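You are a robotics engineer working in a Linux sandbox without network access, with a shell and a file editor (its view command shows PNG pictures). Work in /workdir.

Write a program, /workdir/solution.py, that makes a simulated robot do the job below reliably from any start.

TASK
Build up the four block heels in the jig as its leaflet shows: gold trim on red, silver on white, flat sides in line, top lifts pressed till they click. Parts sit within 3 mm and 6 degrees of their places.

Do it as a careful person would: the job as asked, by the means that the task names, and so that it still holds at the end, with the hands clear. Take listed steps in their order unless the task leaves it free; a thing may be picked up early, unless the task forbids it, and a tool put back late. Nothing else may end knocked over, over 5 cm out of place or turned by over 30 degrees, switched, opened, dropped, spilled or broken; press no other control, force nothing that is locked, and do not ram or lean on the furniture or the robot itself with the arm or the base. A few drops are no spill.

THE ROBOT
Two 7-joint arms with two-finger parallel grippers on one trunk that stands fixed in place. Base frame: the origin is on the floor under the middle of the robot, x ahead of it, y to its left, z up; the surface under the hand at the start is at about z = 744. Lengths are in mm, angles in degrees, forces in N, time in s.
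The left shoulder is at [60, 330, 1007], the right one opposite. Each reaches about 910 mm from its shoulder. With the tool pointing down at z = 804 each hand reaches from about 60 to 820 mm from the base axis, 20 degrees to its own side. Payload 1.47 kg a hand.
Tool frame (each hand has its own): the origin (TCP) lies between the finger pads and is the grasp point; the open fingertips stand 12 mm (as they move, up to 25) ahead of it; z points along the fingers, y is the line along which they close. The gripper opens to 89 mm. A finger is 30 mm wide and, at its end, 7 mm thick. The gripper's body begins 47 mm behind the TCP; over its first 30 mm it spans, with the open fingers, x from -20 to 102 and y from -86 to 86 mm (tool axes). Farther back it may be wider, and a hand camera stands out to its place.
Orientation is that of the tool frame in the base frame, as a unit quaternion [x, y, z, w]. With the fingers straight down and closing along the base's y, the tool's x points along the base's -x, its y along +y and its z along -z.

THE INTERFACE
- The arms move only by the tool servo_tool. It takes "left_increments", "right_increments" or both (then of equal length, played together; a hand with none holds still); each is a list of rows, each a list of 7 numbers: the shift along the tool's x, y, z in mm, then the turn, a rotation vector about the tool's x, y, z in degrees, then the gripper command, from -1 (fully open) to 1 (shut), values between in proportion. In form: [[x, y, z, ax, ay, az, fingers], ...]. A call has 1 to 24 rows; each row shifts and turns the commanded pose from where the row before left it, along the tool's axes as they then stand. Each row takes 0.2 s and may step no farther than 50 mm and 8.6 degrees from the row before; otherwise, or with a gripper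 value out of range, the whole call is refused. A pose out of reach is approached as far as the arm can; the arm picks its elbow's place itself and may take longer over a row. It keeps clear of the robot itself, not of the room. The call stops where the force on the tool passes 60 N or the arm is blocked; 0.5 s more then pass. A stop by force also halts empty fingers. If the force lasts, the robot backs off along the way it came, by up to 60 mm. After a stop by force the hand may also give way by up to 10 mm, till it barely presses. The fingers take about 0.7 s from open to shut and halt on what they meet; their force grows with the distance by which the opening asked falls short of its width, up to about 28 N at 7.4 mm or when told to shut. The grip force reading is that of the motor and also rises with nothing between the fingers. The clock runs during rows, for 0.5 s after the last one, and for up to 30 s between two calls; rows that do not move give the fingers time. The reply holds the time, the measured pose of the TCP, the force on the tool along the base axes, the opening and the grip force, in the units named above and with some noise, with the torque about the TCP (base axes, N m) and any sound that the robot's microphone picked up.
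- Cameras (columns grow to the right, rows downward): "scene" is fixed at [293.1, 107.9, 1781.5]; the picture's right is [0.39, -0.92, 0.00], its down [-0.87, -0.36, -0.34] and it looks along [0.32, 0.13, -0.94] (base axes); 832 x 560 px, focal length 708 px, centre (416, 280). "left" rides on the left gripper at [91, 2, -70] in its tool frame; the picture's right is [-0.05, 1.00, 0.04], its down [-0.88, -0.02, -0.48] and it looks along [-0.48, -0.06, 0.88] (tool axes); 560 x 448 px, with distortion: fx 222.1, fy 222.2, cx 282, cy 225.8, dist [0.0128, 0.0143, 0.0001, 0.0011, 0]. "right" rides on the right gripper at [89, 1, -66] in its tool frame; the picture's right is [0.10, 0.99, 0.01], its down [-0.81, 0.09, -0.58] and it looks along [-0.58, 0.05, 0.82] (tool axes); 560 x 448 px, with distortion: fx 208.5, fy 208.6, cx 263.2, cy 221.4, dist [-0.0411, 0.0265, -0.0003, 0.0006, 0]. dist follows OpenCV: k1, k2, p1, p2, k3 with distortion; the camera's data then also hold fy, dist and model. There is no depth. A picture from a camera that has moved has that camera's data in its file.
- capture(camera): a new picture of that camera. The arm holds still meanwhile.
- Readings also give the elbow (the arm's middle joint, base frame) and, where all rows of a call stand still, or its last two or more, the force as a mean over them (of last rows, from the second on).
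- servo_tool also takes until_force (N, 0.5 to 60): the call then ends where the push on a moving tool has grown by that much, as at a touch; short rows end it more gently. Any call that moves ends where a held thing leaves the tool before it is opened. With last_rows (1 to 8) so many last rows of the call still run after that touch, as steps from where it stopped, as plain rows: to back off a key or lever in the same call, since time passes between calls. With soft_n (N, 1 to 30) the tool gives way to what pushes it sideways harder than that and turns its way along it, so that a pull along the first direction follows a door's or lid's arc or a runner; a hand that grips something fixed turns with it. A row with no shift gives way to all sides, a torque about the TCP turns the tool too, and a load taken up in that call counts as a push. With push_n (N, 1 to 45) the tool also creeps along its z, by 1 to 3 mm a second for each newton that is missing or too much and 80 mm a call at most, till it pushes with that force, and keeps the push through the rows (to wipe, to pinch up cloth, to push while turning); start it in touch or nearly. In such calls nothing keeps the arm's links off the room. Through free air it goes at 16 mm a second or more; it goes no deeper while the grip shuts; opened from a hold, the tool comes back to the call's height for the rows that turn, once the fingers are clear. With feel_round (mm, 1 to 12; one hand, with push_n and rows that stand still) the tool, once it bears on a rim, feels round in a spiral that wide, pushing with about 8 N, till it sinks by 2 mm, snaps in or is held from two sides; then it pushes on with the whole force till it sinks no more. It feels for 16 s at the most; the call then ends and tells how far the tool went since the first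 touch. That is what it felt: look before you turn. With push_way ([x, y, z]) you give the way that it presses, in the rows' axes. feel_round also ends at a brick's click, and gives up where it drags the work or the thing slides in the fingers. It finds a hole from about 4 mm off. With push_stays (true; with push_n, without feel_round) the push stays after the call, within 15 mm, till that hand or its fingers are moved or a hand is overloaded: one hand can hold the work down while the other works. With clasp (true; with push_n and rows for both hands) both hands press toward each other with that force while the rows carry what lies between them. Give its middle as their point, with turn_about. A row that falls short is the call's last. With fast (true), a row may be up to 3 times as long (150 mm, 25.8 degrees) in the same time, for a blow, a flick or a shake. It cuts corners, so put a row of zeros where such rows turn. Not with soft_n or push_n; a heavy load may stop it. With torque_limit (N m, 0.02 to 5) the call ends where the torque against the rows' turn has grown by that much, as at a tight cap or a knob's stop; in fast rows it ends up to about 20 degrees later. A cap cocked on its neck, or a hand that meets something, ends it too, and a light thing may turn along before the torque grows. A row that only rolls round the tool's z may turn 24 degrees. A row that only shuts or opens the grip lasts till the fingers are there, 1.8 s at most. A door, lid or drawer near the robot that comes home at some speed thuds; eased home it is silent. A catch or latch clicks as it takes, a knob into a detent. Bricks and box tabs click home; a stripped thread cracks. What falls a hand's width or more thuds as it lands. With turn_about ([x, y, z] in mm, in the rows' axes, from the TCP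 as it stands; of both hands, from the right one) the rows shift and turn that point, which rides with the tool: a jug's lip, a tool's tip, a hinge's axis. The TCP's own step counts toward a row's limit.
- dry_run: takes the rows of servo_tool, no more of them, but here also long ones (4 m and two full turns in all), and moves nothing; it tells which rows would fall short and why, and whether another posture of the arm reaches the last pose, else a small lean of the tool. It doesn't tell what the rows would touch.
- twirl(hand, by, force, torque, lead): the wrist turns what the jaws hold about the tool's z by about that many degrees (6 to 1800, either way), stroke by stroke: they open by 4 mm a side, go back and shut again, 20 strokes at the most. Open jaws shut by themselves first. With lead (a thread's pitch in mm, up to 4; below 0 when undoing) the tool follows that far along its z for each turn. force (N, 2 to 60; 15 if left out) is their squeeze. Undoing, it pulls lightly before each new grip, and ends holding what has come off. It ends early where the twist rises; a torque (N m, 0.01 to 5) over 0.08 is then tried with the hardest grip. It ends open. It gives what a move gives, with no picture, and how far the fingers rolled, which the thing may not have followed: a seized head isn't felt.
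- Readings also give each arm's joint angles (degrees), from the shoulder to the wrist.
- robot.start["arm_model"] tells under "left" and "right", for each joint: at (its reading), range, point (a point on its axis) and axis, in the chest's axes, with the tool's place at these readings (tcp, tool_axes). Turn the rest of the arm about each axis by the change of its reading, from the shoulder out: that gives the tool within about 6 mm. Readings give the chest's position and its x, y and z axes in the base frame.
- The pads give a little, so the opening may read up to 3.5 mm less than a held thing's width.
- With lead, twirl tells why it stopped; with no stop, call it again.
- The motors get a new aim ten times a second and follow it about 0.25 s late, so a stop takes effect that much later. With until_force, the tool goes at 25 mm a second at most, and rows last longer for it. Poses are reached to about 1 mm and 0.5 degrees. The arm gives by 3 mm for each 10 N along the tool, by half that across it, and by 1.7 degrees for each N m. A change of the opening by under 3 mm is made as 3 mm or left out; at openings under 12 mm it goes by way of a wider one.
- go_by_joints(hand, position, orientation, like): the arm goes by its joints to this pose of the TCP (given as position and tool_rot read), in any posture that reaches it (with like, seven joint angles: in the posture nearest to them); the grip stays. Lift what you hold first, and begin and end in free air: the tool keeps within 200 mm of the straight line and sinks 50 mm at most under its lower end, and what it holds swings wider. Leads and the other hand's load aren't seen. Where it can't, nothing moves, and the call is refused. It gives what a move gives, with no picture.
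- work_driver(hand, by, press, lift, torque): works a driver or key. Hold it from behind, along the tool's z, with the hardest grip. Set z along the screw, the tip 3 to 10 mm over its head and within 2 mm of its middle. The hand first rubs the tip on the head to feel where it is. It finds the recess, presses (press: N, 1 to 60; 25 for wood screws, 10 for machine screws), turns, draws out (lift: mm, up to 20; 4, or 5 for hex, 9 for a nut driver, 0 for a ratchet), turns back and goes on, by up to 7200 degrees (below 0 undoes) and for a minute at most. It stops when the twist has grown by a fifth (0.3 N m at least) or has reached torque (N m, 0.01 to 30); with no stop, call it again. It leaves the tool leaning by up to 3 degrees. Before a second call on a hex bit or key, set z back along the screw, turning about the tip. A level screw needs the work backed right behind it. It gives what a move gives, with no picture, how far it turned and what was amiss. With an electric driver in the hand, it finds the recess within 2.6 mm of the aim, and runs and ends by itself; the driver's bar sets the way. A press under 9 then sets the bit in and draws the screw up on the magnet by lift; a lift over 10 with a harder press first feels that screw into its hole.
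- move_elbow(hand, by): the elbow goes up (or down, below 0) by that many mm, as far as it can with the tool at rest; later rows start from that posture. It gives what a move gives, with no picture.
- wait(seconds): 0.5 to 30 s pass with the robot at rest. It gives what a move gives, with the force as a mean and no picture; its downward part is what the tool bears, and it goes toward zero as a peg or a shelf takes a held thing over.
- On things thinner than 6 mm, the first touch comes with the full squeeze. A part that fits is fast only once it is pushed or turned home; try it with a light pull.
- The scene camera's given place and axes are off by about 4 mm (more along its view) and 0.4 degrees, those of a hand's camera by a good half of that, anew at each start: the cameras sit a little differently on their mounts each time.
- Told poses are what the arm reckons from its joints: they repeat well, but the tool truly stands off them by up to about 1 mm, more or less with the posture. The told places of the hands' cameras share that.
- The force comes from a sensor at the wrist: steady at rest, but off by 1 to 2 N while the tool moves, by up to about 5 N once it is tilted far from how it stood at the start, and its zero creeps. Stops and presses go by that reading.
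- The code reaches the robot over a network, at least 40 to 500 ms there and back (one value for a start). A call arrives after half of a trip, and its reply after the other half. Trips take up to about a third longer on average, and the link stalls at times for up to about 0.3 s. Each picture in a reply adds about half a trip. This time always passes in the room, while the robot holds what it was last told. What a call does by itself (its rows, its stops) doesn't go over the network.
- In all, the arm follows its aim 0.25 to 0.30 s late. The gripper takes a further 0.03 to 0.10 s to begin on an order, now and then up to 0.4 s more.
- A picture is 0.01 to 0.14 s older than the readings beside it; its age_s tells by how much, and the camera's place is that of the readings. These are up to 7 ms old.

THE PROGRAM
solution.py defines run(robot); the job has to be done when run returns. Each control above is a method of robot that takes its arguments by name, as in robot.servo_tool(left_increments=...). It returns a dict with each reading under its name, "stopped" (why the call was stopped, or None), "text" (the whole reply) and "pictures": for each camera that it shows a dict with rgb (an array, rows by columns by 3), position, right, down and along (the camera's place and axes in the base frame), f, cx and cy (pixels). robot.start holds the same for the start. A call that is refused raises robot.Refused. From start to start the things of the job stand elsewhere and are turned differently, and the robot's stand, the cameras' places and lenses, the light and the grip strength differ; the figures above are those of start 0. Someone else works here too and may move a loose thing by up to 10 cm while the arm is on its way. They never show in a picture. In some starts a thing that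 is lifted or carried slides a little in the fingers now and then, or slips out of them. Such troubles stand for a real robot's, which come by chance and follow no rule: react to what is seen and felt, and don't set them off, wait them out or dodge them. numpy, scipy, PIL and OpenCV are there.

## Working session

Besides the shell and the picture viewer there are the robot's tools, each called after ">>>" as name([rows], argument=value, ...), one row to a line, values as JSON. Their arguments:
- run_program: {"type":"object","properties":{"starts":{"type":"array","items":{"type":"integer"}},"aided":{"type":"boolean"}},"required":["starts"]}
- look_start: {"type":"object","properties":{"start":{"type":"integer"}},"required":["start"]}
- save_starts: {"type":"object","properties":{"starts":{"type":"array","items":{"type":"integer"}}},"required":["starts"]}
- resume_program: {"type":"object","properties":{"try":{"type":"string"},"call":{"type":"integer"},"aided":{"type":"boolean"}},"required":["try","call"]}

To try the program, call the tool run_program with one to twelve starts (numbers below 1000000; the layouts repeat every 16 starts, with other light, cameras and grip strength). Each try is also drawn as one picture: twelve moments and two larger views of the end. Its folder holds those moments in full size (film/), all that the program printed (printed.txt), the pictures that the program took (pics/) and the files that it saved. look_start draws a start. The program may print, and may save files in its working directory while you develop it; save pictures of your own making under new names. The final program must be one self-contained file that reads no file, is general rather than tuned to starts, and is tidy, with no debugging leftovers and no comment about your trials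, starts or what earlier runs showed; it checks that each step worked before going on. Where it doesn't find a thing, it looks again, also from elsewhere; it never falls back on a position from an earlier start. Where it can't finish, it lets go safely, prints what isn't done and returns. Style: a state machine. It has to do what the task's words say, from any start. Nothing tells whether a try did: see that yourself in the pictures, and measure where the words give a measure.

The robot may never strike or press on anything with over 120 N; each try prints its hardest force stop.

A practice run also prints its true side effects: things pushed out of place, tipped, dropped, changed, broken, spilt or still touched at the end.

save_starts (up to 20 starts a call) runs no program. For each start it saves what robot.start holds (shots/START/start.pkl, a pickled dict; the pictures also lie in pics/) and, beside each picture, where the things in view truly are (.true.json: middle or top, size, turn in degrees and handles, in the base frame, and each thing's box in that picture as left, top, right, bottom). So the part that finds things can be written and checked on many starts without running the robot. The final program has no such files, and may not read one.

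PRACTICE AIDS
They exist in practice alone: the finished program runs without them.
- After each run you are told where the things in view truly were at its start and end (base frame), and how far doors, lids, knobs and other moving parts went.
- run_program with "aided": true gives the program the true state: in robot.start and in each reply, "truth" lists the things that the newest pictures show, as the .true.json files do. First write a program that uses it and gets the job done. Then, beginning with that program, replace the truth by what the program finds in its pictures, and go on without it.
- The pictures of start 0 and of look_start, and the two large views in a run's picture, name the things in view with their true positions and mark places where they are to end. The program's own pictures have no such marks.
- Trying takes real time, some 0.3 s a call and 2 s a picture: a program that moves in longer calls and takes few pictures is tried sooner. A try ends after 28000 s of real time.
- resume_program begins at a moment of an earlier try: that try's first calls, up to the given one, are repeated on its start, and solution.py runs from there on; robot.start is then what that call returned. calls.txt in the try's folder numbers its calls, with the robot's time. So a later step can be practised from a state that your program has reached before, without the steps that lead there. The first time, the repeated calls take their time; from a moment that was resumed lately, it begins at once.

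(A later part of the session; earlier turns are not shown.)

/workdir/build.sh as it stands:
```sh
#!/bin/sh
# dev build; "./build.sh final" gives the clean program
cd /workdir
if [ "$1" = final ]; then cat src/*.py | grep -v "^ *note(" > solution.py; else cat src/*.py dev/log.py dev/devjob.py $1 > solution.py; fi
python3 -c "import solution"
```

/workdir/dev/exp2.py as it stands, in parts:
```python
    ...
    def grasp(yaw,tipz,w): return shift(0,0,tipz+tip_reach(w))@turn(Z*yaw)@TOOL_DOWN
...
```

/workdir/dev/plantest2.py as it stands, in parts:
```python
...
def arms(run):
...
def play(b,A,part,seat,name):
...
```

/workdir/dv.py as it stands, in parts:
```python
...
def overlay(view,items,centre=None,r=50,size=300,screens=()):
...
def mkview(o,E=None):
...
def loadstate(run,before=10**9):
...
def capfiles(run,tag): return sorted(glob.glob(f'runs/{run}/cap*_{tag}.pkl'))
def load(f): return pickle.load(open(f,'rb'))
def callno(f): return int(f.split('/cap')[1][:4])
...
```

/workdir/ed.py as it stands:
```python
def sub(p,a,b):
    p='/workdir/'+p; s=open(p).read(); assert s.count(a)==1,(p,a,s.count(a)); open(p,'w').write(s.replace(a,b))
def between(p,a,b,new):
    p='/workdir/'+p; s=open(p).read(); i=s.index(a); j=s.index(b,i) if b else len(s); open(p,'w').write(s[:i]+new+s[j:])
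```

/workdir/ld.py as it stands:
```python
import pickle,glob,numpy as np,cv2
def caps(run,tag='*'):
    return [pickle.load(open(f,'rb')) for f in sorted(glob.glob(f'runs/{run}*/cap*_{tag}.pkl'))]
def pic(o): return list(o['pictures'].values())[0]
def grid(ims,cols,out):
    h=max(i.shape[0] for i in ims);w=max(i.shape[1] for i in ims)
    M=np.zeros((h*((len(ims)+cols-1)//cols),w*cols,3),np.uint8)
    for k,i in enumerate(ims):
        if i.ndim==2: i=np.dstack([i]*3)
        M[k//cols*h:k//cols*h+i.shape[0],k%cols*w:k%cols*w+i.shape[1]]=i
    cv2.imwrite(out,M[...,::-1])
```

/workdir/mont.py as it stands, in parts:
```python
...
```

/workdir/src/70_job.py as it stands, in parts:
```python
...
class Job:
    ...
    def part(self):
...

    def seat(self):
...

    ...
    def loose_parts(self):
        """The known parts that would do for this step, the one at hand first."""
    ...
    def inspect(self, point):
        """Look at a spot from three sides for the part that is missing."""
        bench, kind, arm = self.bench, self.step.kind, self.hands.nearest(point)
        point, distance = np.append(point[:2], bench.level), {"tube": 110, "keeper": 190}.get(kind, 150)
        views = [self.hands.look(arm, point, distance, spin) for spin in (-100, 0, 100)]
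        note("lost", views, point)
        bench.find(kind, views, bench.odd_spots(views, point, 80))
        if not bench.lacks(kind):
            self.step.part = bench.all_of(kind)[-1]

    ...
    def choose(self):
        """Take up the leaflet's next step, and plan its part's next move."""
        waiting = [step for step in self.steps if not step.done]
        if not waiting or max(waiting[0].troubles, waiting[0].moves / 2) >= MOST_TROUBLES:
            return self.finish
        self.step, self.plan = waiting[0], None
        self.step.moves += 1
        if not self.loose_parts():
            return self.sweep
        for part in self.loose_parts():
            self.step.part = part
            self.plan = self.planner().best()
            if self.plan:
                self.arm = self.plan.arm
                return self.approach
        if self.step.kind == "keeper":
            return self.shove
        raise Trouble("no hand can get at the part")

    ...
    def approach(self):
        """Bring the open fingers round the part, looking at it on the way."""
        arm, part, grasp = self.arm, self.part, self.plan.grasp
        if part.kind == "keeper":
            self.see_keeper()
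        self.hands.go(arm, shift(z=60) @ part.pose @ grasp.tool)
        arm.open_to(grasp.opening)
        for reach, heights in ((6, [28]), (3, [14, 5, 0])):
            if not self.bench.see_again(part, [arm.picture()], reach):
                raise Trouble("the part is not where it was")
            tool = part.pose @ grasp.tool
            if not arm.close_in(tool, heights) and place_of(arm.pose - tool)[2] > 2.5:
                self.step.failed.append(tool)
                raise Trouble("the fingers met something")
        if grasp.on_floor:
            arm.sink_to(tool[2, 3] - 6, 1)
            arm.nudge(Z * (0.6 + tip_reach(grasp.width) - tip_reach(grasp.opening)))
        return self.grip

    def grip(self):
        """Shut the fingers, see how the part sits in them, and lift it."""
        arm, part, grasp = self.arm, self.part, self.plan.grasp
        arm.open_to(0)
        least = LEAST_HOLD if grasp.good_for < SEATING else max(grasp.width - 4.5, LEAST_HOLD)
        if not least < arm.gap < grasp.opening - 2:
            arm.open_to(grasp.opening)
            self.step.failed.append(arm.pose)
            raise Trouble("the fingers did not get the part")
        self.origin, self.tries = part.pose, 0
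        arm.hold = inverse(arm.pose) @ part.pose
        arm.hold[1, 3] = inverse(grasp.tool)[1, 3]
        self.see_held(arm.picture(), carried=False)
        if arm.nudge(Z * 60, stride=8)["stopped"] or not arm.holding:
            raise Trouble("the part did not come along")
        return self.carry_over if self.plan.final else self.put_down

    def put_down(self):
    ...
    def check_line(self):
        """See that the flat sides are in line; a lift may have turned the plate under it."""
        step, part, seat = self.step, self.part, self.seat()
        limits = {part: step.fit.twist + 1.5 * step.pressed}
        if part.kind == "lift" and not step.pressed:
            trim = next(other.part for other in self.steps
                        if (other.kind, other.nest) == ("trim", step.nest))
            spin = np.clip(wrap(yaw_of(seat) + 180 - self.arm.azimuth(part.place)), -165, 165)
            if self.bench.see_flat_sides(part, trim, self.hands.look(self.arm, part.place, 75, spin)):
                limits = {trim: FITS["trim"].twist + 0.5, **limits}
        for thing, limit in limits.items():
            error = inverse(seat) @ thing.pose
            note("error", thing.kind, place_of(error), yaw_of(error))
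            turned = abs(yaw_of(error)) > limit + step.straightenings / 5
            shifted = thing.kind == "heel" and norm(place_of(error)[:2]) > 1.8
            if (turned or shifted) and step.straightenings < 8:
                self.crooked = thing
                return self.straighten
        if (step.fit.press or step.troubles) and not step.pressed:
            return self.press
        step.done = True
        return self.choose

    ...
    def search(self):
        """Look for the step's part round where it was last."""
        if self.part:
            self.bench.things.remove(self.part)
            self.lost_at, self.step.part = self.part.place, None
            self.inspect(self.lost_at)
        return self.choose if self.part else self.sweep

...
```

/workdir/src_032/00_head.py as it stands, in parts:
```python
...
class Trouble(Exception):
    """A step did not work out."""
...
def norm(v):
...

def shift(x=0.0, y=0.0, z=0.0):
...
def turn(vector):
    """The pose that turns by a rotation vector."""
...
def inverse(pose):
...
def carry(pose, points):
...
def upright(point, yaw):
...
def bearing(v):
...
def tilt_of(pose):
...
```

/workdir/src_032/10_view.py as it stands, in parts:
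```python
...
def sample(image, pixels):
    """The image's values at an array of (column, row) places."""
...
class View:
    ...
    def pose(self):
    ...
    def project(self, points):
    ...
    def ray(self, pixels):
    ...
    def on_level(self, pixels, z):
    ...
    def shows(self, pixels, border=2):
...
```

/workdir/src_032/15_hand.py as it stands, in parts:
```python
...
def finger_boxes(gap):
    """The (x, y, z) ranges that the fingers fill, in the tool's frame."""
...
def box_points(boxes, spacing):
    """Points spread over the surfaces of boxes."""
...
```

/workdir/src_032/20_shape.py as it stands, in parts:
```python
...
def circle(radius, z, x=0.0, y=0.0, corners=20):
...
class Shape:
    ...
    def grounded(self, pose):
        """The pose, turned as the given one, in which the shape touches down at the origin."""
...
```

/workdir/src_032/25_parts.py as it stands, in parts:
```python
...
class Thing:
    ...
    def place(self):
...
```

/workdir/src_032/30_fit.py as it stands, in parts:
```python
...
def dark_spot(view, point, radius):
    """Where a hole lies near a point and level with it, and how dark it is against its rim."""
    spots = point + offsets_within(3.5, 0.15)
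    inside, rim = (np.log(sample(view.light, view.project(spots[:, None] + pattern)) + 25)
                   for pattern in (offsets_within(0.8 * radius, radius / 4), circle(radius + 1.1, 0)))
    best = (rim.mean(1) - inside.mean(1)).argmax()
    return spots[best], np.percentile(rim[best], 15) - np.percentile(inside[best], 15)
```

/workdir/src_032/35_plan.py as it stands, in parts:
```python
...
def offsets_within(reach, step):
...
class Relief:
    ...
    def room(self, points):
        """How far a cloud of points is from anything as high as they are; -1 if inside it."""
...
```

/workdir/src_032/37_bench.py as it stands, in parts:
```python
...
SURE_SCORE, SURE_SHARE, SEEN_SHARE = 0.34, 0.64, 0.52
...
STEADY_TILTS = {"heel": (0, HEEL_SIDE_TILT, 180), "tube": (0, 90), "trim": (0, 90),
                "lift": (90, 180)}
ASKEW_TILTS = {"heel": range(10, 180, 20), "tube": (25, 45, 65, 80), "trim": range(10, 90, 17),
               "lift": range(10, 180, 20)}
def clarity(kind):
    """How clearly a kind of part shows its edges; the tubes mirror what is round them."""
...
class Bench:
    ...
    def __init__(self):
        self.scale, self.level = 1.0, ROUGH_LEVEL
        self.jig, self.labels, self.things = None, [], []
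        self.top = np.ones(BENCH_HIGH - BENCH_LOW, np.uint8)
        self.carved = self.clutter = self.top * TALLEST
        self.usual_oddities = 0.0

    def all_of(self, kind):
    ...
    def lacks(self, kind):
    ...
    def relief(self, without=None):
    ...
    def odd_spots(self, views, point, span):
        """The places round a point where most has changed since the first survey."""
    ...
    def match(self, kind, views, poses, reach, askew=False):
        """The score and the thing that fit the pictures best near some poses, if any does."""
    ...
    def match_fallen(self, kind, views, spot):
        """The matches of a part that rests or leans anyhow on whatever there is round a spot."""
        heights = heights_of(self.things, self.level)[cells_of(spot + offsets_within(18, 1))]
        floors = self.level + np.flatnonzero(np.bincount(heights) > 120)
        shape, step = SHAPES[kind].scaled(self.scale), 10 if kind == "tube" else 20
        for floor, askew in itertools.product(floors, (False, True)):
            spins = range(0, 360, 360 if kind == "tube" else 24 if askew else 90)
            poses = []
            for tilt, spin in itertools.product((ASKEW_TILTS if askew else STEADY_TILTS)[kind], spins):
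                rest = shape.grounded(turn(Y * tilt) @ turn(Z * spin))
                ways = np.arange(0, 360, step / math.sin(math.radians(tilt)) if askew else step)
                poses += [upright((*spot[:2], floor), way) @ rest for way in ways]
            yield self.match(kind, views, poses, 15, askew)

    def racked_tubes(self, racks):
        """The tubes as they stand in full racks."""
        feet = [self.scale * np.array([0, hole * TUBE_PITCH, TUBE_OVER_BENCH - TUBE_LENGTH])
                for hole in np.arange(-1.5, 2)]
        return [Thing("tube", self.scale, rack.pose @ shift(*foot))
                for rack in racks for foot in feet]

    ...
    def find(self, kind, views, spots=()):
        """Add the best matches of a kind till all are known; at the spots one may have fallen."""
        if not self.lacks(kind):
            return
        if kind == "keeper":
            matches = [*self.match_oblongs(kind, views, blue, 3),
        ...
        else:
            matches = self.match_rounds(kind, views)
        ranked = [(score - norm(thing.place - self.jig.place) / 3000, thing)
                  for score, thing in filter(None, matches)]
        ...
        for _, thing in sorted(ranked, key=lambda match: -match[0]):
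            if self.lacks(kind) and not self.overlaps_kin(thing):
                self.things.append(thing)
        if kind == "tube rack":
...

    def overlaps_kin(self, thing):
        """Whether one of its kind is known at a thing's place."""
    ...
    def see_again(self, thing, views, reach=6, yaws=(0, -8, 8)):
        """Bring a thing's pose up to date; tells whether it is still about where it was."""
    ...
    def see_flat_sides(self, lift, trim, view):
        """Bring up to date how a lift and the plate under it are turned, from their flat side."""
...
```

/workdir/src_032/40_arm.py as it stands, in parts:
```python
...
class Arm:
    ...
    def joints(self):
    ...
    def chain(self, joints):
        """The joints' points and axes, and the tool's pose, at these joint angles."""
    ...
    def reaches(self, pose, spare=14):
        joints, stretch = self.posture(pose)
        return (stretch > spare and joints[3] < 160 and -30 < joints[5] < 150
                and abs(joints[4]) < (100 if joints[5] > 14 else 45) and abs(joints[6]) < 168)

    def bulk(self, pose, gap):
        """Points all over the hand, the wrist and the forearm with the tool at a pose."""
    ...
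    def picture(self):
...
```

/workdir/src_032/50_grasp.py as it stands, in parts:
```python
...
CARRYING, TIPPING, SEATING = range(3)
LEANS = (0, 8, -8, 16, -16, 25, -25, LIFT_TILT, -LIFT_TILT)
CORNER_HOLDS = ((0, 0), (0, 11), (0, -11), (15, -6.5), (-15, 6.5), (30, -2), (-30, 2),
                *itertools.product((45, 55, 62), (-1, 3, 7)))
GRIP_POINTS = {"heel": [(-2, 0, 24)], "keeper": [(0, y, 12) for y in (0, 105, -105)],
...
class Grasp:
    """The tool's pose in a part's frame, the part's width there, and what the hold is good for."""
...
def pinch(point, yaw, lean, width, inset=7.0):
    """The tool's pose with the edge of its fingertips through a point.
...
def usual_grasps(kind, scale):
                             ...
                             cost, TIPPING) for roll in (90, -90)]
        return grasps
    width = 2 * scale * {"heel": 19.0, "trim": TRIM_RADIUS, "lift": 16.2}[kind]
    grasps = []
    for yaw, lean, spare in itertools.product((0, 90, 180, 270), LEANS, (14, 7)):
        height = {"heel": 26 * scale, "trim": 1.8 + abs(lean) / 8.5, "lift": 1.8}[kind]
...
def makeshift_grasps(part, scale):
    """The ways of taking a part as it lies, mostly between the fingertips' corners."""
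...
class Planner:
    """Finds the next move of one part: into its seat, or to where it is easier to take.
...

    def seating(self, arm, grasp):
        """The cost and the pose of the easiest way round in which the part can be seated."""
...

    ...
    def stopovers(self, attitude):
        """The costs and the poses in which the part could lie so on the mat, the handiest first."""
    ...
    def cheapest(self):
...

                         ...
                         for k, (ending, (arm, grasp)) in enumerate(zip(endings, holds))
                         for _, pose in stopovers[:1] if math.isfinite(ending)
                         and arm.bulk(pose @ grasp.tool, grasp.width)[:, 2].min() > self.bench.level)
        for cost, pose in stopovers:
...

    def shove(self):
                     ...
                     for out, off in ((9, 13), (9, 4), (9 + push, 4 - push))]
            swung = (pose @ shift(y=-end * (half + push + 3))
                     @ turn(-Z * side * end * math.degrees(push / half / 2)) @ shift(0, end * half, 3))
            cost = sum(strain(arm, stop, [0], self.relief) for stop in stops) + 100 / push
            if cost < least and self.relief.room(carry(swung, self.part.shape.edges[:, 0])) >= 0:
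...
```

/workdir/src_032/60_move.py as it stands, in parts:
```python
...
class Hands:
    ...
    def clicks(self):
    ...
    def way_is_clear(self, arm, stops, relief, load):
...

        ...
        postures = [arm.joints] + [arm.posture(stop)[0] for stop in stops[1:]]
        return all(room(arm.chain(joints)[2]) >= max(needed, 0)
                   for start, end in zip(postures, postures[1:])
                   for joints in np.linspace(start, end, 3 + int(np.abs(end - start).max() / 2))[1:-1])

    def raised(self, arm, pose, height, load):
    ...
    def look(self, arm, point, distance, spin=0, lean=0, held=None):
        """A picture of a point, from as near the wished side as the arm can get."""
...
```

View /workdir/v/a.png

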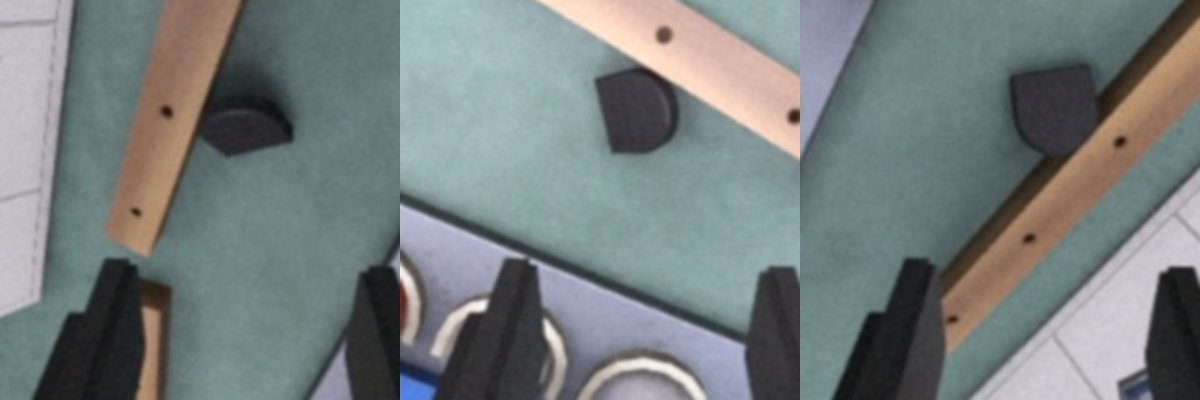

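```bash
cd /workdir && cat > dev/why.py <<'E'
from dev.plantest2 import *
import collections
run,n,kind,x,y=sys.argv[1:6]
b,E,d=loadstate(run,int(n)); A=arms(run); part=min(b.all_of(kind),key=lambda t:norm(t.place[:2]-(float(x),float(y))))
print(part.place,tilt_of(part.pose),part.pose[:3,2],b.level)
P=Planner(b,A,part,seat(b,kind,3),[])
gs=makeshift_grasps(part,b.scale); print(len(gs))
c=collections.Counter()
for g in gs[1::2]:
    T=part.pose@g.tool; f=P.relief.room(carry(T,box_points(finger_boxes(g.opening),6)))
    f=min(f,P.relief.room(carry(T,box_points(finger_boxes(g.width),6))))
    c[f]+=1
    if f>=0: print(round(bearing(T[:3,1])),'lean',round(180-tilt_of(T)),T[:3,2].round(1),'room',f,[(a.reaches(T,5),P.relief.room(a.bulk(T,g.opening))) for a in A])
print(c,sorted({round(bearing((part.pose@g.tool)[:3,1])) for g in gs}))
E
python3 -m dev.why 033_start56 1084 lift 758 63 | cut -c1-170 | sed 's/np.int64//g;s/np.//g' | tail -30
```

```text
[757.83  62.79 740.47] 35.215212114404366 [-0.39  0.43  0.82] 730.2280373385219
1088
72 lean 0 [ 0.  0. -1.] room 1 [(False_, (1)), (False_, (1))]
82 lean 0 [ 0.  0. -1.] room 5 [(False_, (-1)), (False_, (-1))]
82 lean 15 [-0.3  0.  -1. ] room 0 [(False_, (0)), (False_, (0))]
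92 lean 0 [ 0.  0. -1.] room 8 [(False_, (-1)), (False_, (-1))]
92 lean 15 [-0.3 -0.  -1. ] room 2 [(False_, (3)), (False_, (3))]
92 lean 30 [-0.5 -0.  -0.9] room 1 [(False_, (1)), (False_, (1))]
102 lean 0 [ 0.  0. -1.] room 5 [(False_, (-1)), (False_, (-1))]
112 lean 0 [ 0.  0. -1.] room 1 [(False_, (0)), (False_, (0))]
-108 lean 0 [ 0.  0. -1.] room 1 [(False_, (1)), (False_, (1))]
-98 lean 0 [ 0.  0. -1.] room 5 [(False_, (5)), (False_, (5))]
-98 lean 15 [-0.3  0.  -1. ] room 0 [(False_, (-1)), (False_, (-1))]
-88 lean 0 [ 0.  0. -1.] room 8 [(False_, (8)), (False_, (8))]
-88 lean 15 [-0.3 -0.  -1. ] room 2 [(False_, (-1)), (False_, (-1))]
-88 lean 30 [-0.5 -0.  -0.9] room 1 [(False_, (-1)), (False_, (-1))]
-78 lean 0 [ 0.  0. -1.] room 5 [(False_, (5)), (False_, (5))]
-68 lean 0 [ 0.  0. -1.] room 1 [(False_, (0)), (False_, (0))]
Counter({(-1): 528, (1): 6, (5): 4, (0): 2, (8): 2, (2): 2}) [-178, -168, -158, -148, -138, -128, -118, -108, -98, -88, -7
```

```bash
cd /workdir && python3 - <<'E'
from ed import *
sub('src/50_grasp.py','''CORNER_HOLDS = ((0, 0), (0, 11), (0, -11), (15, -6.5), (-15, 6.5), (30, -2), (-30, 2),
                *itertools''','''CORNER_HOLDS = ((0, 0), (0, 11), (0, -11), (15, -6.5), (-15, 6.5), (15, -23), (-15, 23),
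                (30, -2), (-30, 2), *itertools''')
sub('src/40_arm.py','''stretch > spare and joints[3] < 160''','''stretch > spare and joints[0] < 74 and joints[3] < 160''')
p='src/70_job.py'
sub(p,'''                self.step.failed.append(tool)
''','')
sub(p,'''            self.step.failed.append(arm.pose)
''','')
sub(p,'''        arm, part, grasp = self.arm, self.part, self.plan.grasp
        if part.kind == "keeper":''','''        arm, part, grasp = self.arm, self.part, self.plan.grasp
        self.step.failed.append(part.pose @ grasp.tool)
        if part.kind == "keeper":''')
sub(p,'''            raise Trouble("the part did not come along")
''','''            raise Trouble("the part did not come along")
        self.step.failed.pop()
''')
sub(p,'''        """Look for the step's part round where it was last."""
        if self.part:
            self.bench.things.remove(self.part)
            self.lost_at, self.step.part = self.part.place, None
''','''        """Look for the step's part round where it was last; what cannot be had may be no part."""
        if self.part:
            self.bench.things.remove(self.part)
            self.lost_at, self.step.part = self.part.place, None
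            self.bench.doubts.append(self.lost_at)
''')
sub(p,'''        if not self.loose_parts():
            raise Trouble("the part is not in sight")''','''        if not self.loose_parts():
            bench.doubts.clear()
            raise Trouble("the part is not in sight")''')
sub(p,'''        step.done = True
        return self.choose''','''        step.done, self.bench.doubts = True, []
        return self.choose''')
p='src/37_bench.py'
sub(p,'self.jig, self.labels, self.things = None, [], []','self.jig, self.labels, self.things, self.doubts = None, [], [], []')
sub(p,'''            if self.lacks(kind) and not self.overlaps_kin(thing):
''','''            doubts = sum(norm(thing.place - place) < 10 for place in self.doubts)
            if self.lacks(kind) and not self.overlaps_kin(thing) and doubts < 3:
''')
E
cat > dev/t.py <<'E'
from dev.plantest2 import *
b,E,d=loadstate('033_start56',1084); A=arms('033_start56'); play(b,A,b.all_of('lift')[-1],seat(b,'lift',3),'x')
E
python3 -m dev.t; for a in '59 tube_3' '57 tube_2' '58 lift_3' '58 lift_2' '56 lift_3' ; do set -- $a; echo "=== $a"; ./lg.sh 033_start$1 "$(echo $2|tr _ ' ')" 170 | sed -n '/dropped/,$p' | grep '^#' | grep -v 'STATE\|cost\|share 0.00' | head -18; done
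```

```text
x [758.  63. 740.]
    cost 23.0 left g0 c6.1 t35>35 lean 15 15 [512. -77. 741.] 15.7s
    cost 2.7 right g2 c0.3 t35>0 lean 35 0 [626. -13. 800.] 4.3s
=== 59 tube_3
# ! dropped 0.9
# TROUBLE tube 3 carry_over let fall
# TROUBLE tube 3 check it is not in its place
# ! lost at [569. 329. 745.] [([564.0, 400.0, 792.0], -26.0, 0), ([637.0, 372.0, 750.0], 3.0, 90)]
# PLAN tube 3 left [631.3 388.93 749.25] t90>0 g2 lean 55 36 yaw -173 final
# seen tube share 0.53 moved [ 1.87 0.97 -0. ] turned [ 0. 0. -7.6] true-est [ 3.2 -0.3 0.8] yaw 0.0 tilt 90/90.0
# seen tube share 0.68 moved [ 2.54 0.29 -0. ] turned [ 0. 0. -0.] true-est [ 0.7 -0.6 0.8] yaw 0.0 tilt 90/90.0
# held tube share 0.44 moved [0.35 0.04 0.5 ] turned [-0. 0.3 -0. ] true-est [ 0.1 -1.4 0.7] yaw 0.0 tilt 90/90.3
# held tube share 0.44 moved [-0.38 0.01 0.13] turned [-0. 0.1 -0. ] true-est [-0.1 1.1 0.5] yaw 0.0 tilt 168/0.1
# spot [-0.05 2.19]
# left 27.513025197387833
# felt [ 3.34 -1.03 20.01]
# TROUBLE tube 3 insert it did not go in
# held tube share 0.27 moved [ 0.37 0.01 -0.04] turned [ 0.1 -0.6 0.1] true-est [-0.5 -1.5 1.6] yaw 0.0 tilt 168/0.4
# spot [-0.5 2.19]
# left 26.113025197387856
# felt [ 3.29 1.27 20.31]
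# TROUBLE tube 3 insert it did not go in
=== 57 tube_2
# ! dropped 1.0
# TROUBLE tube 2 carry_over let fall
# TROUBLE tube 2 check it is not in its place
# ! lost at [572. 34. 746.] [([571.0, 103.0, 791.0], -60.0, 0), ([577.0, 39.0, 818.0], -55.0, 0)]
# ! lost at [628. 112. 746.] [([571.0, 103.0, 791.0], -60.0, 0), ([577.0, 39.0, 818.0], -55.0, 0), ([755.0, 121.0, 768.0], 140.0, 0)]
# ! lost at [632. -28. 746.] [([577.0, 39.0, 818.0], -55.0, 0)]
# PLAN tube 2 left [630.33 78.02 761.99] t39>0 g2 lean 39 0 yaw -100 final
# seen tube share 0.26 moved [-2.37 -4.78 -0. ] turned [ 0.4 -0. -8.5] true-est [-60.9 19.6 15.6] yaw 0.0 tilt 0/38.9
# TROUBLE tube 2 approach the part is not where it was
# ! lost at [630. 78. 746.] [([571.0, 103.0, 791.0], -60.0, 0), ([577.0, 39.0, 818.0], -55.0, 0)]
# ! lost at [620. 136. 746.] [([571.0, 103.0, 791.0], -60.0, 0), ([577.0, 39.0, 818.0], -55.0, 0)]
# ! lost at [956. 212. 746.] []
# seen tube share 1.00 moved [0. 0. 0.] turned [0. 0. 0.] true-est [ 4.8 -29.5 -0.4] yaw 0.0 tilt 0/0.0
# seen tube share 1.00 moved [0. 0. 0.] turned [0. 0. 0.] true-est [ 10.1 -58. -0.4] yaw 0.0 tilt 0/0.0
# PLAN tube 2 left [750.23 150.51 751.15] t0>0 g2 lean 8 8 yaw -80 final
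# TROUBLE tube 2 approach the part is not where it was
# ! lost at [750. 151. 746.] [([755.0, 121.0, 768.0], 140.0, 0), ([761.0, 90.0, 768.0], -180.0, 0)]
# PLAN tube 3 left [755.66 120.73 751.16] t0>0 g2 lean 25 25 yaw 180 final
=== 58 lift_3
# ! dropped 1.0
# TROUBLE lift 3 carry_over let fall
# seen lift share 0.65 moved [ 4.09 0.97 -0. ] turned [ 0. 0. -4.7] true-est [-71.2 -13.4 -43.5] yaw 41.9 tilt 142/0.1
# seen lift share 0.39 moved [ 0.29 1.69 -0. ] turned [ 0. -0. -0.9] true-est [-67.4 -14.1 -43.5] yaw 38.1 tilt 142/0.1
# TROUBLE lift 3 check it is not in its place
# ! lost at [586. 61. 741.] [([519.0, 49.0, 758.0], -51.0, 142)]
# PLAN lift 3 right [524.79 48.79 750.03] t39>0 g2 lean 26 36 yaw 180 final
# seen lift share 0.75 moved [-0.04 -0.46 0. ] turned [ 0.2 -0.2 0. ] true-est [-6.9 0.5 9.2] yaw 165.6 tilt 142/39.2
# seen lift share 0.75 moved [0.31 0.09 0.01] turned [-0.5 0.6 -0.1] true-est [-7.2 0.4 9.2] yaw 165.8 tilt 142/38.6
# held lift share 0.62 moved [-0.3 0.29 0.17] turned [ 0.1 -0.6 0.3] true-est [-6.9 0.7 9.6] yaw 166.5 tilt 142/38.1
# held lift share 0.70 moved [-0.12 0.11 0.16] turned [-0.8 0.9 -1.2] true-est [-2.2 -1.6 12.1] yaw 179.0 tilt 180/1.0
# spot [2.65 1. ]
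# left 0.23413968532952367
# seen lift share 0.98 moved [-1.58 0.51 0.01] turned [-0. -0. -0.6] true-est [-1.2 -0.9 11.5] yaw 179.9 tilt 180/0.1
# seen lift share 0.96 moved [-0.58 -0.33 0. ] turned [ 0. -0. -0.4] true-est [-0.6 -0.6 11.5] yaw -179.7 tilt 180/0.1
# seen trim share 1.00 moved [ 0.23 1.22 -0.01] turned [-0. -0. 1.5] true-est [-1.3 -1.6 0.6] yaw 0.0 tilt 0/0.1
# error trim [ 1.12 1.47 -7.73] 0.2120262664445461
# error lift [1.12 1.47 0. ] -1.0440249664375705
=== 58 lift_2
# ! dropped 0.4
# TROUBLE lift 2 carry_over let fall
# ! lost at [602. -39. 741.] []
# PLAN lift 2 right [ 400.55 -156.48 748.22] t178>178 g1 lean 0 0 yaw 50 RELAY [449.78 -9.47 749.3 ]
# seen lift share 0.70 moved [-0.51 -0.24 0. ] turned [-0. 0. -0.6] true-est [ 0. -0.1 1.1] yaw 178.4 tilt 180/177.9
# seen lift share 0.68 moved [-0.04 0.03 0. ] turned [-0. 0. 0.1] true-est [ 0.1 -0.1 1.1] yaw 178.3 tilt 180/177.9
# held lift share 0.79 moved [-0.64 0.49 0. ] turned [ 0. -2.7 2. ] true-est [ 0.5 -0.1 2.5] yaw -179.7 tilt 180/179.4
# ! lost at [450. -9. 741.] []
# PLAN lift 2 right [450.21 -9.54 749.4 ] t179>87 g1 lean 62 30 yaw -179 RELAY [450. 3.67 756.89]
# seen lift share 0.85 moved [ 0.16 -0.36 0. ] turned [ 0. 0. -0.1] true-est [131.5 208. 50.9] yaw -111.1 tilt 0/179.4
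# seen lift share 0.87 moved [ 0.06 -0.27 0. ] turned [-0. 0. -0.1] true-est [131.5 208.3 50.9] yaw -111.1 tilt 0/179.4
# held lift share 0.70 moved [0.04 0.6 0.07] turned [-0.2 0. 0.1] true-est [131.5 208.9 50.8] yaw -110.8 tilt 0/179.4
# ! lost at [450. 4. 741.] []
# PLAN lift 2 left [450.47 2.97 757.4 ] t88>37 g1 lean 0 52 yaw -180 RELAY [464.91 47.27 750.6 ]
# seen lift share 0.83 moved [-0.43 -0.09 -0. ] turned [ 0. -0. 0.3] true-est [131.9 193.4 44.8] yaw -77.7 tilt 0/88.4
# seen lift share 0.91 moved [-0.22 -0.19 -0. ] turned [ 0. -0. 0.4] true-est [132.1 193.6 44.8] yaw -78.1 tilt 0/88.4
# held lift share 0.62 moved [ 0.75 -0.08 0. ] turned [ 0. 1.5 -0.6] true-est [131.8 194.5 44.7] yaw -81.3 tilt 0/86.9
# TROUBLE lift 2 put_down the left arm was stopped on its way: stopped (left hand): the held thing left the tool; the commanded pose is now the measured one
=== 56 lift_3
# ! dropped 0.7
# TROUBLE lift 3 carry_over let fall
# ! lost at [649. -14. 730.] []
# PLAN lift 3 right [502.79 -60.57 739.03] t179>87 g1 lean 55 38 yaw -178 RELAY [495. -56.48 748.31]
# seen lift share 0.76 moved [-0.44 -0.97 0. ] turned [-0. -0. -0.5] true-est [0.6 0.7 1.1] yaw -179.9 tilt 180/178.5
# seen lift share 0.66 moved [-0.39 0.26 0. ] turned [-0. -0. 0.2] true-est [1. 0.4 1. ] yaw 179.9 tilt 180/178.5
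# held lift share 0.88 moved [0.09 0.16 0.13] turned [ 0. 0.8 -0. ] true-est [-0.1 0.5 1.1] yaw 179.9 tilt 180/178.1
# TROUBLE lift 3 put_down the right arm was stopped on its way: stopped (right hand): the held thing left the tool; the commanded pose is now the measured one
# ! lost at [489. -63. 730.] [([518.0, -58.0, 740.0], 10.0, 36)]
# PLAN lift 3 right [518.53 -58.25 740.42] t35>0 g2 lean 27 8 yaw 90 final
# seen lift share 0.80 moved [-0.13 -0.03 -0. ] turned [ 0. 0.2 -0.1] true-est [0.7 0.6 1.1] yaw 1.3 tilt 36/35.4
# seen lift share 0.80 moved [-0.06 0.12 0. ] turned [ 0.4 -0.2 0.1] true-est [0.7 0.4 1.1] yaw 1.2 tilt 36/35.2
# held lift share 0.77 moved [-1.49 0.59 -0.73] turned [ 0.2 -4.1 -0.3] true-est [-0.8 -0.2 1.4] yaw 1.0 tilt 36/31.1
# held lift share 0.80 moved [ 1.09 -0.19 0.02] turned [0.1 6.8 1.4] true-est [-0.5 0.5 1.4] yaw 1.8 tilt 5/7.0
# spot [ 0.55 -0.05]
# left 0.6381105039553177
# seen lift share 0.88 moved [-0.04 1.19 0. ] turned [-0. -0. 2.6] true-est [ 0.3 -0.4 1.8] yaw -1.4 tilt 0/0.0
# seen lift share 0.93 moved [-0.46 -0.42 0. ] turned [ 0. -0. -1.3] true-est [0.8 0.1 1.8] yaw -0.0 tilt 0/0.0
```

```bash
cd /workdir && grep -B1 "lost at \[572.  34\|lost at \[586.  61" runs/033_start5[78]/log.txt | cut -c1-100; cat > dev/t.py <<'E'
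from dv import *
for arg in sys.argv[1:]:
    run,n,kind,x,y=arg.split(':'); n=int(n)
    b,E,d=loadstate(run,n); b.carved=cv2.imdecode(d['carved'],0)
    o=[load(f) for f in capfiles(run,'*') if callno(f)<=n][-3:]; vs=[mkview(x,E) for x in o]
    p=np.array([float(x),float(y),b.level])
    print(arg,[s.round() for s in b.odd_spots(vs,p,80)])
    for m in b.match_fallen(kind,vs,p): print('  ',m and (round(m[0],2),m[1].place,round(tilt_of(m[1].pose))))
    cv2.imwrite(f'v/a{n}.png',np.hstack([overlay(v,[],p+Z*65,45,300) for v in vs])[...,::-1])
E
```

```text
runs/033_start57/log.txt-253 capture left tube2-search
runs/033_start57/log.txt:# ! lost at [572.  34. 746.] [([571.0, 103.0, 791.0], -60.0, 0), ([577.0, 3
--
runs/033_start58/log.txt-297 capture left tube3-search
runs/033_start58/log.txt:# ! lost at [586.  61. 741.] [([585.0, 129.0, 786.0], -76.0, 0), ([593.0, 6
--
runs/033_start58/log.txt-1111 capture left lift3-search
runs/033_start58/log.txt:# ! lost at [586.  61. 741.] [([519.0, 49.0, 758.0], -51.0, 142)]
```

```bash
cd /workdir && cp dev/t.py dev/fallen1.py; python3 -m dev.fallen1 033_start57:253:tube:572:34 033_start58:297:tube:586:61; python3 mont.py v/a.png 1 1 v/a253.png v/a297.png
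```

```text
033_start57:253:tube:572:34 [array([516.,  20., 746.]), array([612., 148., 746.]), array([612.,  72., 746.]), array([516., 100., 746.]), array([488.,  36., 746.])]
   (np.float32(0.32), array([577.12,  39.07, 801.55]), 0)
   None
033_start58:297:tube:586:61 [array([536.,  44., 741.]), array([532.,  68., 741.]), array([616., 108., 741.]), array([640.,  60., 741.]), array([616.,  40., 741.])]
   None
   None
```

View /workdir/v/a.png

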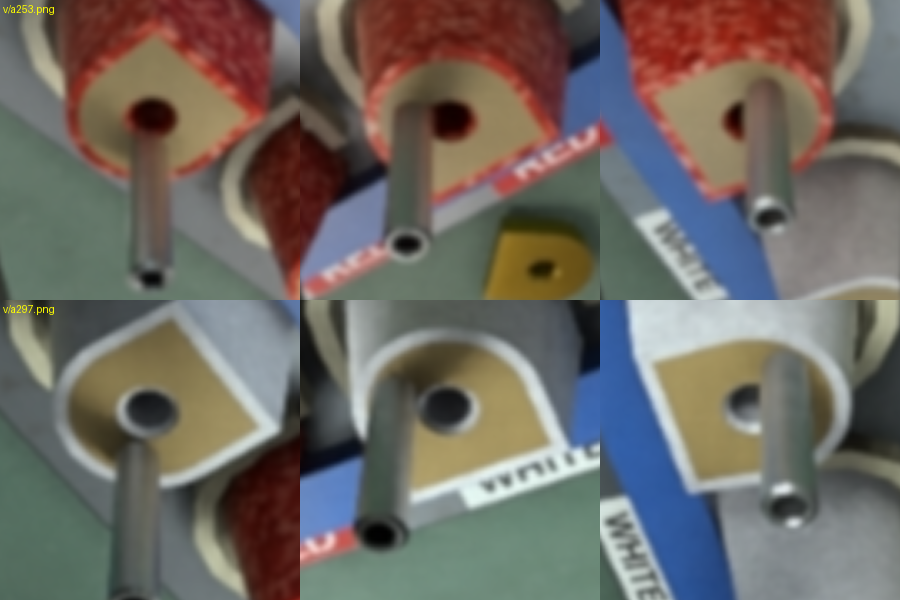

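```bash
cd /workdir && python3 - <<'E'
from ed import *
p='src/37_bench.py'
between(p,'''        for floor, askew in itertools.product(floors''','''    def racked_tubes''','''        groups = [([tilt], False) for tilt in STEADY_TILTS[kind]] + [(ASKEW_TILTS[kind], True)]
        for floor, (tilts, askew) in itertools.product(floors, groups):
            spins = range(0, 360, 360 if kind == "tube" else 24 if askew else 90)
            poses = []
            for tilt, spin in itertools.product(tilts, spins):
                rest = shape.grounded(turn(Y * tilt) @ turn(Z * spin))
                ways = np.arange(0, 360, step / math.sin(math.radians(tilt)) if askew else step)
                poses += [upright((*spot[:2], floor), way) @ rest for way in ways]
            yield self.match(kind, views, poses, 15, askew)

''')
sub('src/70_job.py','bench.odd_spots(views, point, 80))','[*bench.odd_spots(views, point, 80), point])')
E
python3 -m dev.fallen1 033_start57:253:tube:572:34 033_start58:297:tube:586:61
```

```text
033_start57:253:tube:572:34 [array([516.,  20., 746.]), array([612., 148., 746.]), array([612.,  72., 746.]), array([516., 100., 746.]), array([488.,  36., 746.])]
   (np.float32(0.32), array([577.12,  39.07, 801.55]), 0)
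   None
   None
033_start58:297:tube:586:61 [array([536.,  44., 741.]), array([532.,  68., 741.]), array([616., 108., 741.]), array([640.,  60., 741.]), array([616.,  40., 741.])]
   None
   None
   None
```

```bash
cd /workdir; cat src/00_head.py | head -42; ./build.sh final; awk 'length>100{print FILENAME":"FNR": "length}' src/*.py; python3 - <<'E'
import re,ast,collections
s=open('/workdir/solution.py').read()
t=ast.parse(s)
names=set()
for n in ast.walk(t):
    if isinstance(n,(ast.FunctionDef,ast.ClassDef)): names.add(n.name)
    if isinstance(n,ast.Name) and isinstance(n.ctx,ast.Store): names.add(n.id)
    if isinstance(n,ast.Attribute) and isinstance(n.ctx,ast.Store): names.add(n.attr)
    if isinstance(n,ast.alias): names.add(n.asname or n.name)
c=collections.Counter(re.findall(r'\w+',s))
print([n for n in names if c[n]<2])
for f in ast.walk(t):
    if isinstance(f,ast.FunctionDef):
        st={n.id for n in ast.walk(f) if isinstance(n,ast.Name) and isinstance(n.ctx,ast.Store)}|{a.arg for a in f.args.args}
        ld={n.id for n in ast.walk(f) if isinstance(n,ast.Name) and isinstance(n.ctx,ast.Load)}
        if st-ld-{'_','self'}: print(f.name,st-ld-{'_','self'})
E
grep -n "note" solution.py; wc -l solution.py
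```

```text
"""Build up four block heels in their jig, as its leaflet shows.

The order is: heels into the nests, keeper bar onto its pins, tubes into the
heels, trim plates over the tubes, top lifts pressed in till they click.
Lengths are in mm, angles in degrees, forces in N.  A pose is a 4 x 4 matrix.
"""
import contextlib
import copy
import dataclasses
import functools
import itertools
import math
import re

import cv2
import numpy as np
from scipy import ndimage
from scipy.spatial import ConvexHull
from scipy.spatial.transform import Rotation

X, Y, Z = np.eye(3)


class Trouble(Exception):
    """A step did not work out."""


# ------------------------------------------------------------------ poses

def unit(v):
    v = np.asarray(v, float)
    return v / np.maximum(np.linalg.norm(v, axis=-1, keepdims=True), 1e-9)


def norm(v):
    return float(np.linalg.norm(v))


def shift(x=0.0, y=0.0, z=0.0):
    pose = np.eye(4)
    pose[:3, 3] = x, y, z
    return pose
src/30_fit.py:115: 102
src/37_bench.py:314: 101
src/50_grasp.py:109: 104
src/50_grasp.py:113: 101
src/50_grasp.py:161: 107
src/50_grasp.py:194: 101
src/50_grasp.py:226: 101
src/50_grasp.py:248: 103
src/60_move.py:26: 103
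src/60_move.py:70: 109
src/70_job.py:129: 104
src/70_job.py:266: 101
src/70_job.py:344: 102
src/70_job.py:377: 103
['__str__', 'on_level']
2143 solution.py
```

```bash
cd /workdir && awk 'length>100{print FILENAME":"FNR":"$0}' src/*.py; grep -n "def on_level" -B2 -A12 src/10_view.py; grep -n "rays\|ndimage\|copy\." src/*.py; grep -rn on_level dev/*.py dv.py | head -3
```

```text
src/30_fit.py:115:                   for pattern in (offsets_within(0.8 * radius, radius / 4), circle(radius + 1.1, 0)))
src/37_bench.py:314:            ranked += [(score - norm(thing.place - self.jig.place) / 3000 - 0.02 * (rank + 1), thing)
src/50_grasp.py:109:        good_for = CARRYING if not square else SEATING if part.kind == "tube" and lean > 50 else TIPPING
src/50_grasp.py:113:                   for spare in (14, 7) if math.isfinite(risk) and high[1] - low[1] < width + 7 < 77]
src/50_grasp.py:161:            if cost + 1 > least or arm.bulk(pose @ grasp.tool, grasp.width)[:, 2].min() < self.bench.level:
src/50_grasp.py:194:        return [(cost, upright(spot, yaw) @ rest) for cost, spot, yaw in found[:400] + found[400::7]]
src/50_grasp.py:226:                         and arm.bulk(pose @ grasp.tool, grasp.width)[:, 2].min() > self.bench.level)
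src/50_grasp.py:248:                     @ turn(-Z * side * end * math.degrees(push / half / 2)) @ shift(0, end * half, 3))
src/60_move.py:26:                   for joints in np.linspace(start, end, 3 + int(np.abs(end - start).max() / 2))[1:-1])
src/60_move.py:70:        changes = itertools.product((0, 40, 80, 130, 190), range(-lean, 45 - lean, 5), (0, 25, -25, 50, -50))
src/70_job.py:129:        point, distance = np.append(point[:2], bench.level), {"tube": 110, "keeper": 190}.get(kind, 150)
src/70_job.py:266:        return self.choose if steady and self.bench.see_again(part, [arm.picture()]) else self.search
src/70_job.py:344:            if self.bench.see_flat_sides(part, trim, self.hands.look(self.arm, part.place, 75, spin)):
src/70_job.py:377:        """Feel that the part is down in its seat; press the keeper home, and a lift till it clicks."""
75-        return unit(local) @ self.pose[:3, :3].T
76-
77:    def on_level(self, pixels, z):
78-        ray = self.ray(pixels)
79-        return self.eye + ray * (z - self.eye[2]) / np.minimum(ray[..., 2:], -1e-3)
80-
81-    def shows(self, pixels, border=2):
82-        inside = np.all((pixels > border) & (pixels < self.size - 1 - border), -1)
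83-        return inside & (sample(self.unhidden, pixels) > 0)
84-
85-    def cover(self, clouds, grow):
86-        """The mask of what convex point clouds cover in the picture."""
87-        mask = np.zeros(self.unhidden.shape, np.uint8)
88-        for cloud in clouds:
89-            ahead = cloud[carry(inverse(self.pose), cloud)[:, 2] > 15]
src/00_head.py:17:from scipy import ndimage
src/10_view.py:106:        view = copy.copy(self)
src/10_view.py:174:        patches = ndimage.label(green & (light > 0.45 * usual) & (light < 1.25 * usual))[0]
```

```bash
cd /workdir && grep -n "\.ray(" src/*.py; python3 - <<'E'
from ed import *
between('src/10_view.py','    def on_level(','    def shows(','')
sub('src/30_fit.py','''    inside, rim = (np.log(sample(view.light, view.project(spots[:, None] + pattern)) + 25)
                   for pattern in (offsets_within(0.8 * radius, radius / 4), circle(radius + 1.1, 0)))''','''    patterns = offsets_within(0.8 * radius, radius / 4), circle(radius + 1.1, 0)
    inside, rim = (np.log(sample(view.light, view.project(spots[:, None] + pattern)) + 25)
                   for pattern in patterns)''')
p='src/37_bench.py'
between(p,'''        ranked = [(score - norm''','''            doubts = sum(''','''        found = list(filter(None, matches))
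        for rank, spot in enumerate(spots if kind in ASKEW_TILTS else (), 1):
            matches = list(filter(None, self.match_fallen(kind, views, spot)))
            found += [(score - 0.02 * rank, thing) for score, thing in matches]
            if any(score > (SURE_SCORE + 0.06) * clarity(kind) for score, _ in matches):
                break
        found.sort(key=lambda match: norm(match[1].place - self.jig.place) / 3000 - match[0])
        for _, thing in found:
''')
p='src/50_grasp.py'
between(p,'''        good_for = CARRYING if not square''','''    return grasps


def strain''','''        if not (math.isfinite(risk) and high[1] - low[1] < width + 7 < 77):
            continue
        good_for = SEATING if part.kind == "tube" and lean > 50 else TIPPING
        grasps += [Grasp(inverse(part.pose) @ frame @ pinch(tips, 0, lean, width, 0), width,
                         width + spare, 3 + risk + abs(lean) / 25 + (abs(aside) > 10) + 4 / spare,
                         good_for if square else CARRYING, on_floor=tips[2] < low[2] + 2)
                   for spare in (14, 7)]
''')
sub(p,'''    def seating(self, arm, grasp):''','''    def clears_bench(self, arm, grasp, pose):
        return arm.bulk(pose @ grasp.tool, grasp.width)[:, 2].min() > self.bench.level

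    def seating(self, arm, grasp):''')
sub(p,'or arm.bulk(pose @ grasp.tool, grasp.width)[:, 2].min() < self.bench.level:','or not self.clears_bench(arm, grasp, pose):')
sub(p,'''        return [(cost, upright(spot, yaw) @ rest) for cost, spot, yaw in found[:400] + found[400::7]]''','''        return [(cost, upright(spot, yaw) @ rest)
                for cost, spot, yaw in found[:400] + found[400::7]]''')
sub(p,'''for _, pose in stopovers[:1] if math.isfinite(ending)
                         and arm.bulk(pose @ grasp.tool, grasp.width)[:, 2].min() > self.bench.level)''','''for _, pose in stopovers[:1]
                         if math.isfinite(ending) and self.clears_bench(arm, grasp, pose))''')
sub(p,'''            swung = (pose @ shift(y=-end * (half + push + 3))
                     @ turn(-Z * side * end * math.degrees(push / half / 2)) @ shift(0, end * half, 3))
''','''            swing = turn(-Z * side * end * math.degrees(push / half / 2))
            swung = pose @ shift(y=-end * (half + push + 3)) @ swing @ shift(0, end * half, 3)
''')
p='src/60_move.py'
sub(p,'''        return all(room(arm.chain(joints)[2]) >= max(needed, 0)
                   for start, end in zip(postures, postures[1:])
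                   for joints in np.linspace(start, end, 3 + int(np.abs(end - start).max() / 2))[1:-1])
''','''        legs = [np.linspace(start, end, 3 + int(np.abs(end - start).max() / 2))[1:-1]
                for start, end in zip(postures, postures[1:])]
        return all(room(arm.chain(joints)[2]) >= max(needed, 0) for joints in np.vstack(legs))
''')
sub(p,'range(-lean, 45 - lean, 5), (0, 25, -25, 50, -50))','range(-lean, 45 - lean, 5),\n                                    (0, 25, -25, 50, -50))')
p='src/70_job.py'
sub(p,'''        point, distance = np.append(point[:2], bench.level), {"tube": 110, "keeper": 190}.get(kind, 150)
''','''        point = np.append(point[:2], bench.level)
        distance = {"tube": 110, "keeper": 190}.get(kind, 150)
''')
sub(p,'''        return self.choose if steady and self.bench.see_again(part, [arm.picture()]) else self.search
''','''        if steady and self.bench.see_again(part, [arm.picture()]):
            return self.choose
        return self.search
''')
sub(p,'''            if self.bench.see_flat_sides(part, trim, self.hands.look(self.arm, part.place, 75, spin)):
''','''            view = self.hands.look(self.arm, part.place, 75, spin)
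            if self.bench.see_flat_sides(part, trim, view):
''')
sub(p,'''Feel that the part is down in its seat; press the keeper home, and a lift till it clicks.''','''Feel that the part is down; press the keeper home, and a lift till it clicks.''')
E
sed -n 66,78p src/10_view.py
```

```text
src/10_view.py:78:        ray = self.ray(pixels)
        flat = np.clip(local[..., :2] / np.maximum(local[..., 2:], 1e-3), -9, 9)
        return self.distort(flat) * self.focal + self.middle

    def ray(self, pixels):
        seen = (np.asarray(pixels, float) - self.middle) / self.focal
        flat = seen.copy()
        for _ in range(20):
            flat += 0.6 * (seen - self.distort(flat))
        local = np.concatenate([flat, np.ones_like(flat[..., :1])], -1)
        return unit(local) @ self.pose[:3, :3].T

    def shows(self, pixels, border=2):
        inside = np.all((pixels > border) & (pixels < self.size - 1 - border), -1)
```

```bash
cd /workdir && python3 - <<'E'
from ed import *
between('src/10_view.py','    def ray(','    def shows(','')
E
./build.sh final; awk 'length>100' solution.py; rm -rf src_034; cp -r src src_034; python3 -m dev.memtest 026_start22 2>&1 | tail -4; cat sm.py
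```

```text
lift          24.5s maxrss 266 anon [172] traced now/peak [0 0]
odd            1.0s maxrss 266 anon [172] traced now/peak [0 0]
{'rgb': 2940, 'unhidden': 245, 'mat': 245, 'edge_maps': 1960}
20 [('ji', 573.1, 30.0, 3, None), ('tu', 725.0, 153.9, -12, None), ('li', 743.3, -61.6, -9, None), ('ke', 660.6, 93.5, -4, None), ('he', 428.0, 204.0, -78, 'red'), ('he', 461.7, -166.4, -13, 'white'), ('he', 503.3, -318.8, 50, 'red'), ('he', 614.9, 332.2, 105, 'white'), ('tr', 655.3, -140.5, 125, 'gold'), ('tr', 549.9, 229.2, -171, 'gold'), ('tr', 536.0, -250.3, 103, 'silver'), ('tr', 302.2, 268.4, -136, 'silver'), ('li', 448.2, -21.5, 6, None), ('li', 542.6, -161.4, 58, None), ('li', 735.0, -259.2, 164, None), ('li', 672.8, -317.3, 130, None)]
import sys,glob,re
for d in sorted(glob.glob(f'runs/{sys.argv[1]}*')):
    print('==',d); line=''
    for l in open(d+'/log.txt'):
        l=re.sub(r'(\d\.\d)\d+',r'\1',re.sub(' +',' ',l.strip()))
        if l.startswith('# PLAN'):
            if line and (len(sys.argv)>2 or re.search('felt|TROUBLE|RELAY|!',line)): print(line[:330])
            line=re.sub(r'\[.*?\] ','',l[7:],count=1).replace('lean','ln').replace(' final','')
        elif re.match('# (left|felt|TROUBLE|!)',l): line+=' |'+l[1:]
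        elif 'heard' in l: line+=' |'+('' if 'snap' in l else ' !')+l.split('heard:')[1]
        elif 'stopped' in l and 'touch' not in l and 'sank' not in l: line+=' | ! '+l.split('stopped')[1][:90]
    print(line[:330])
```

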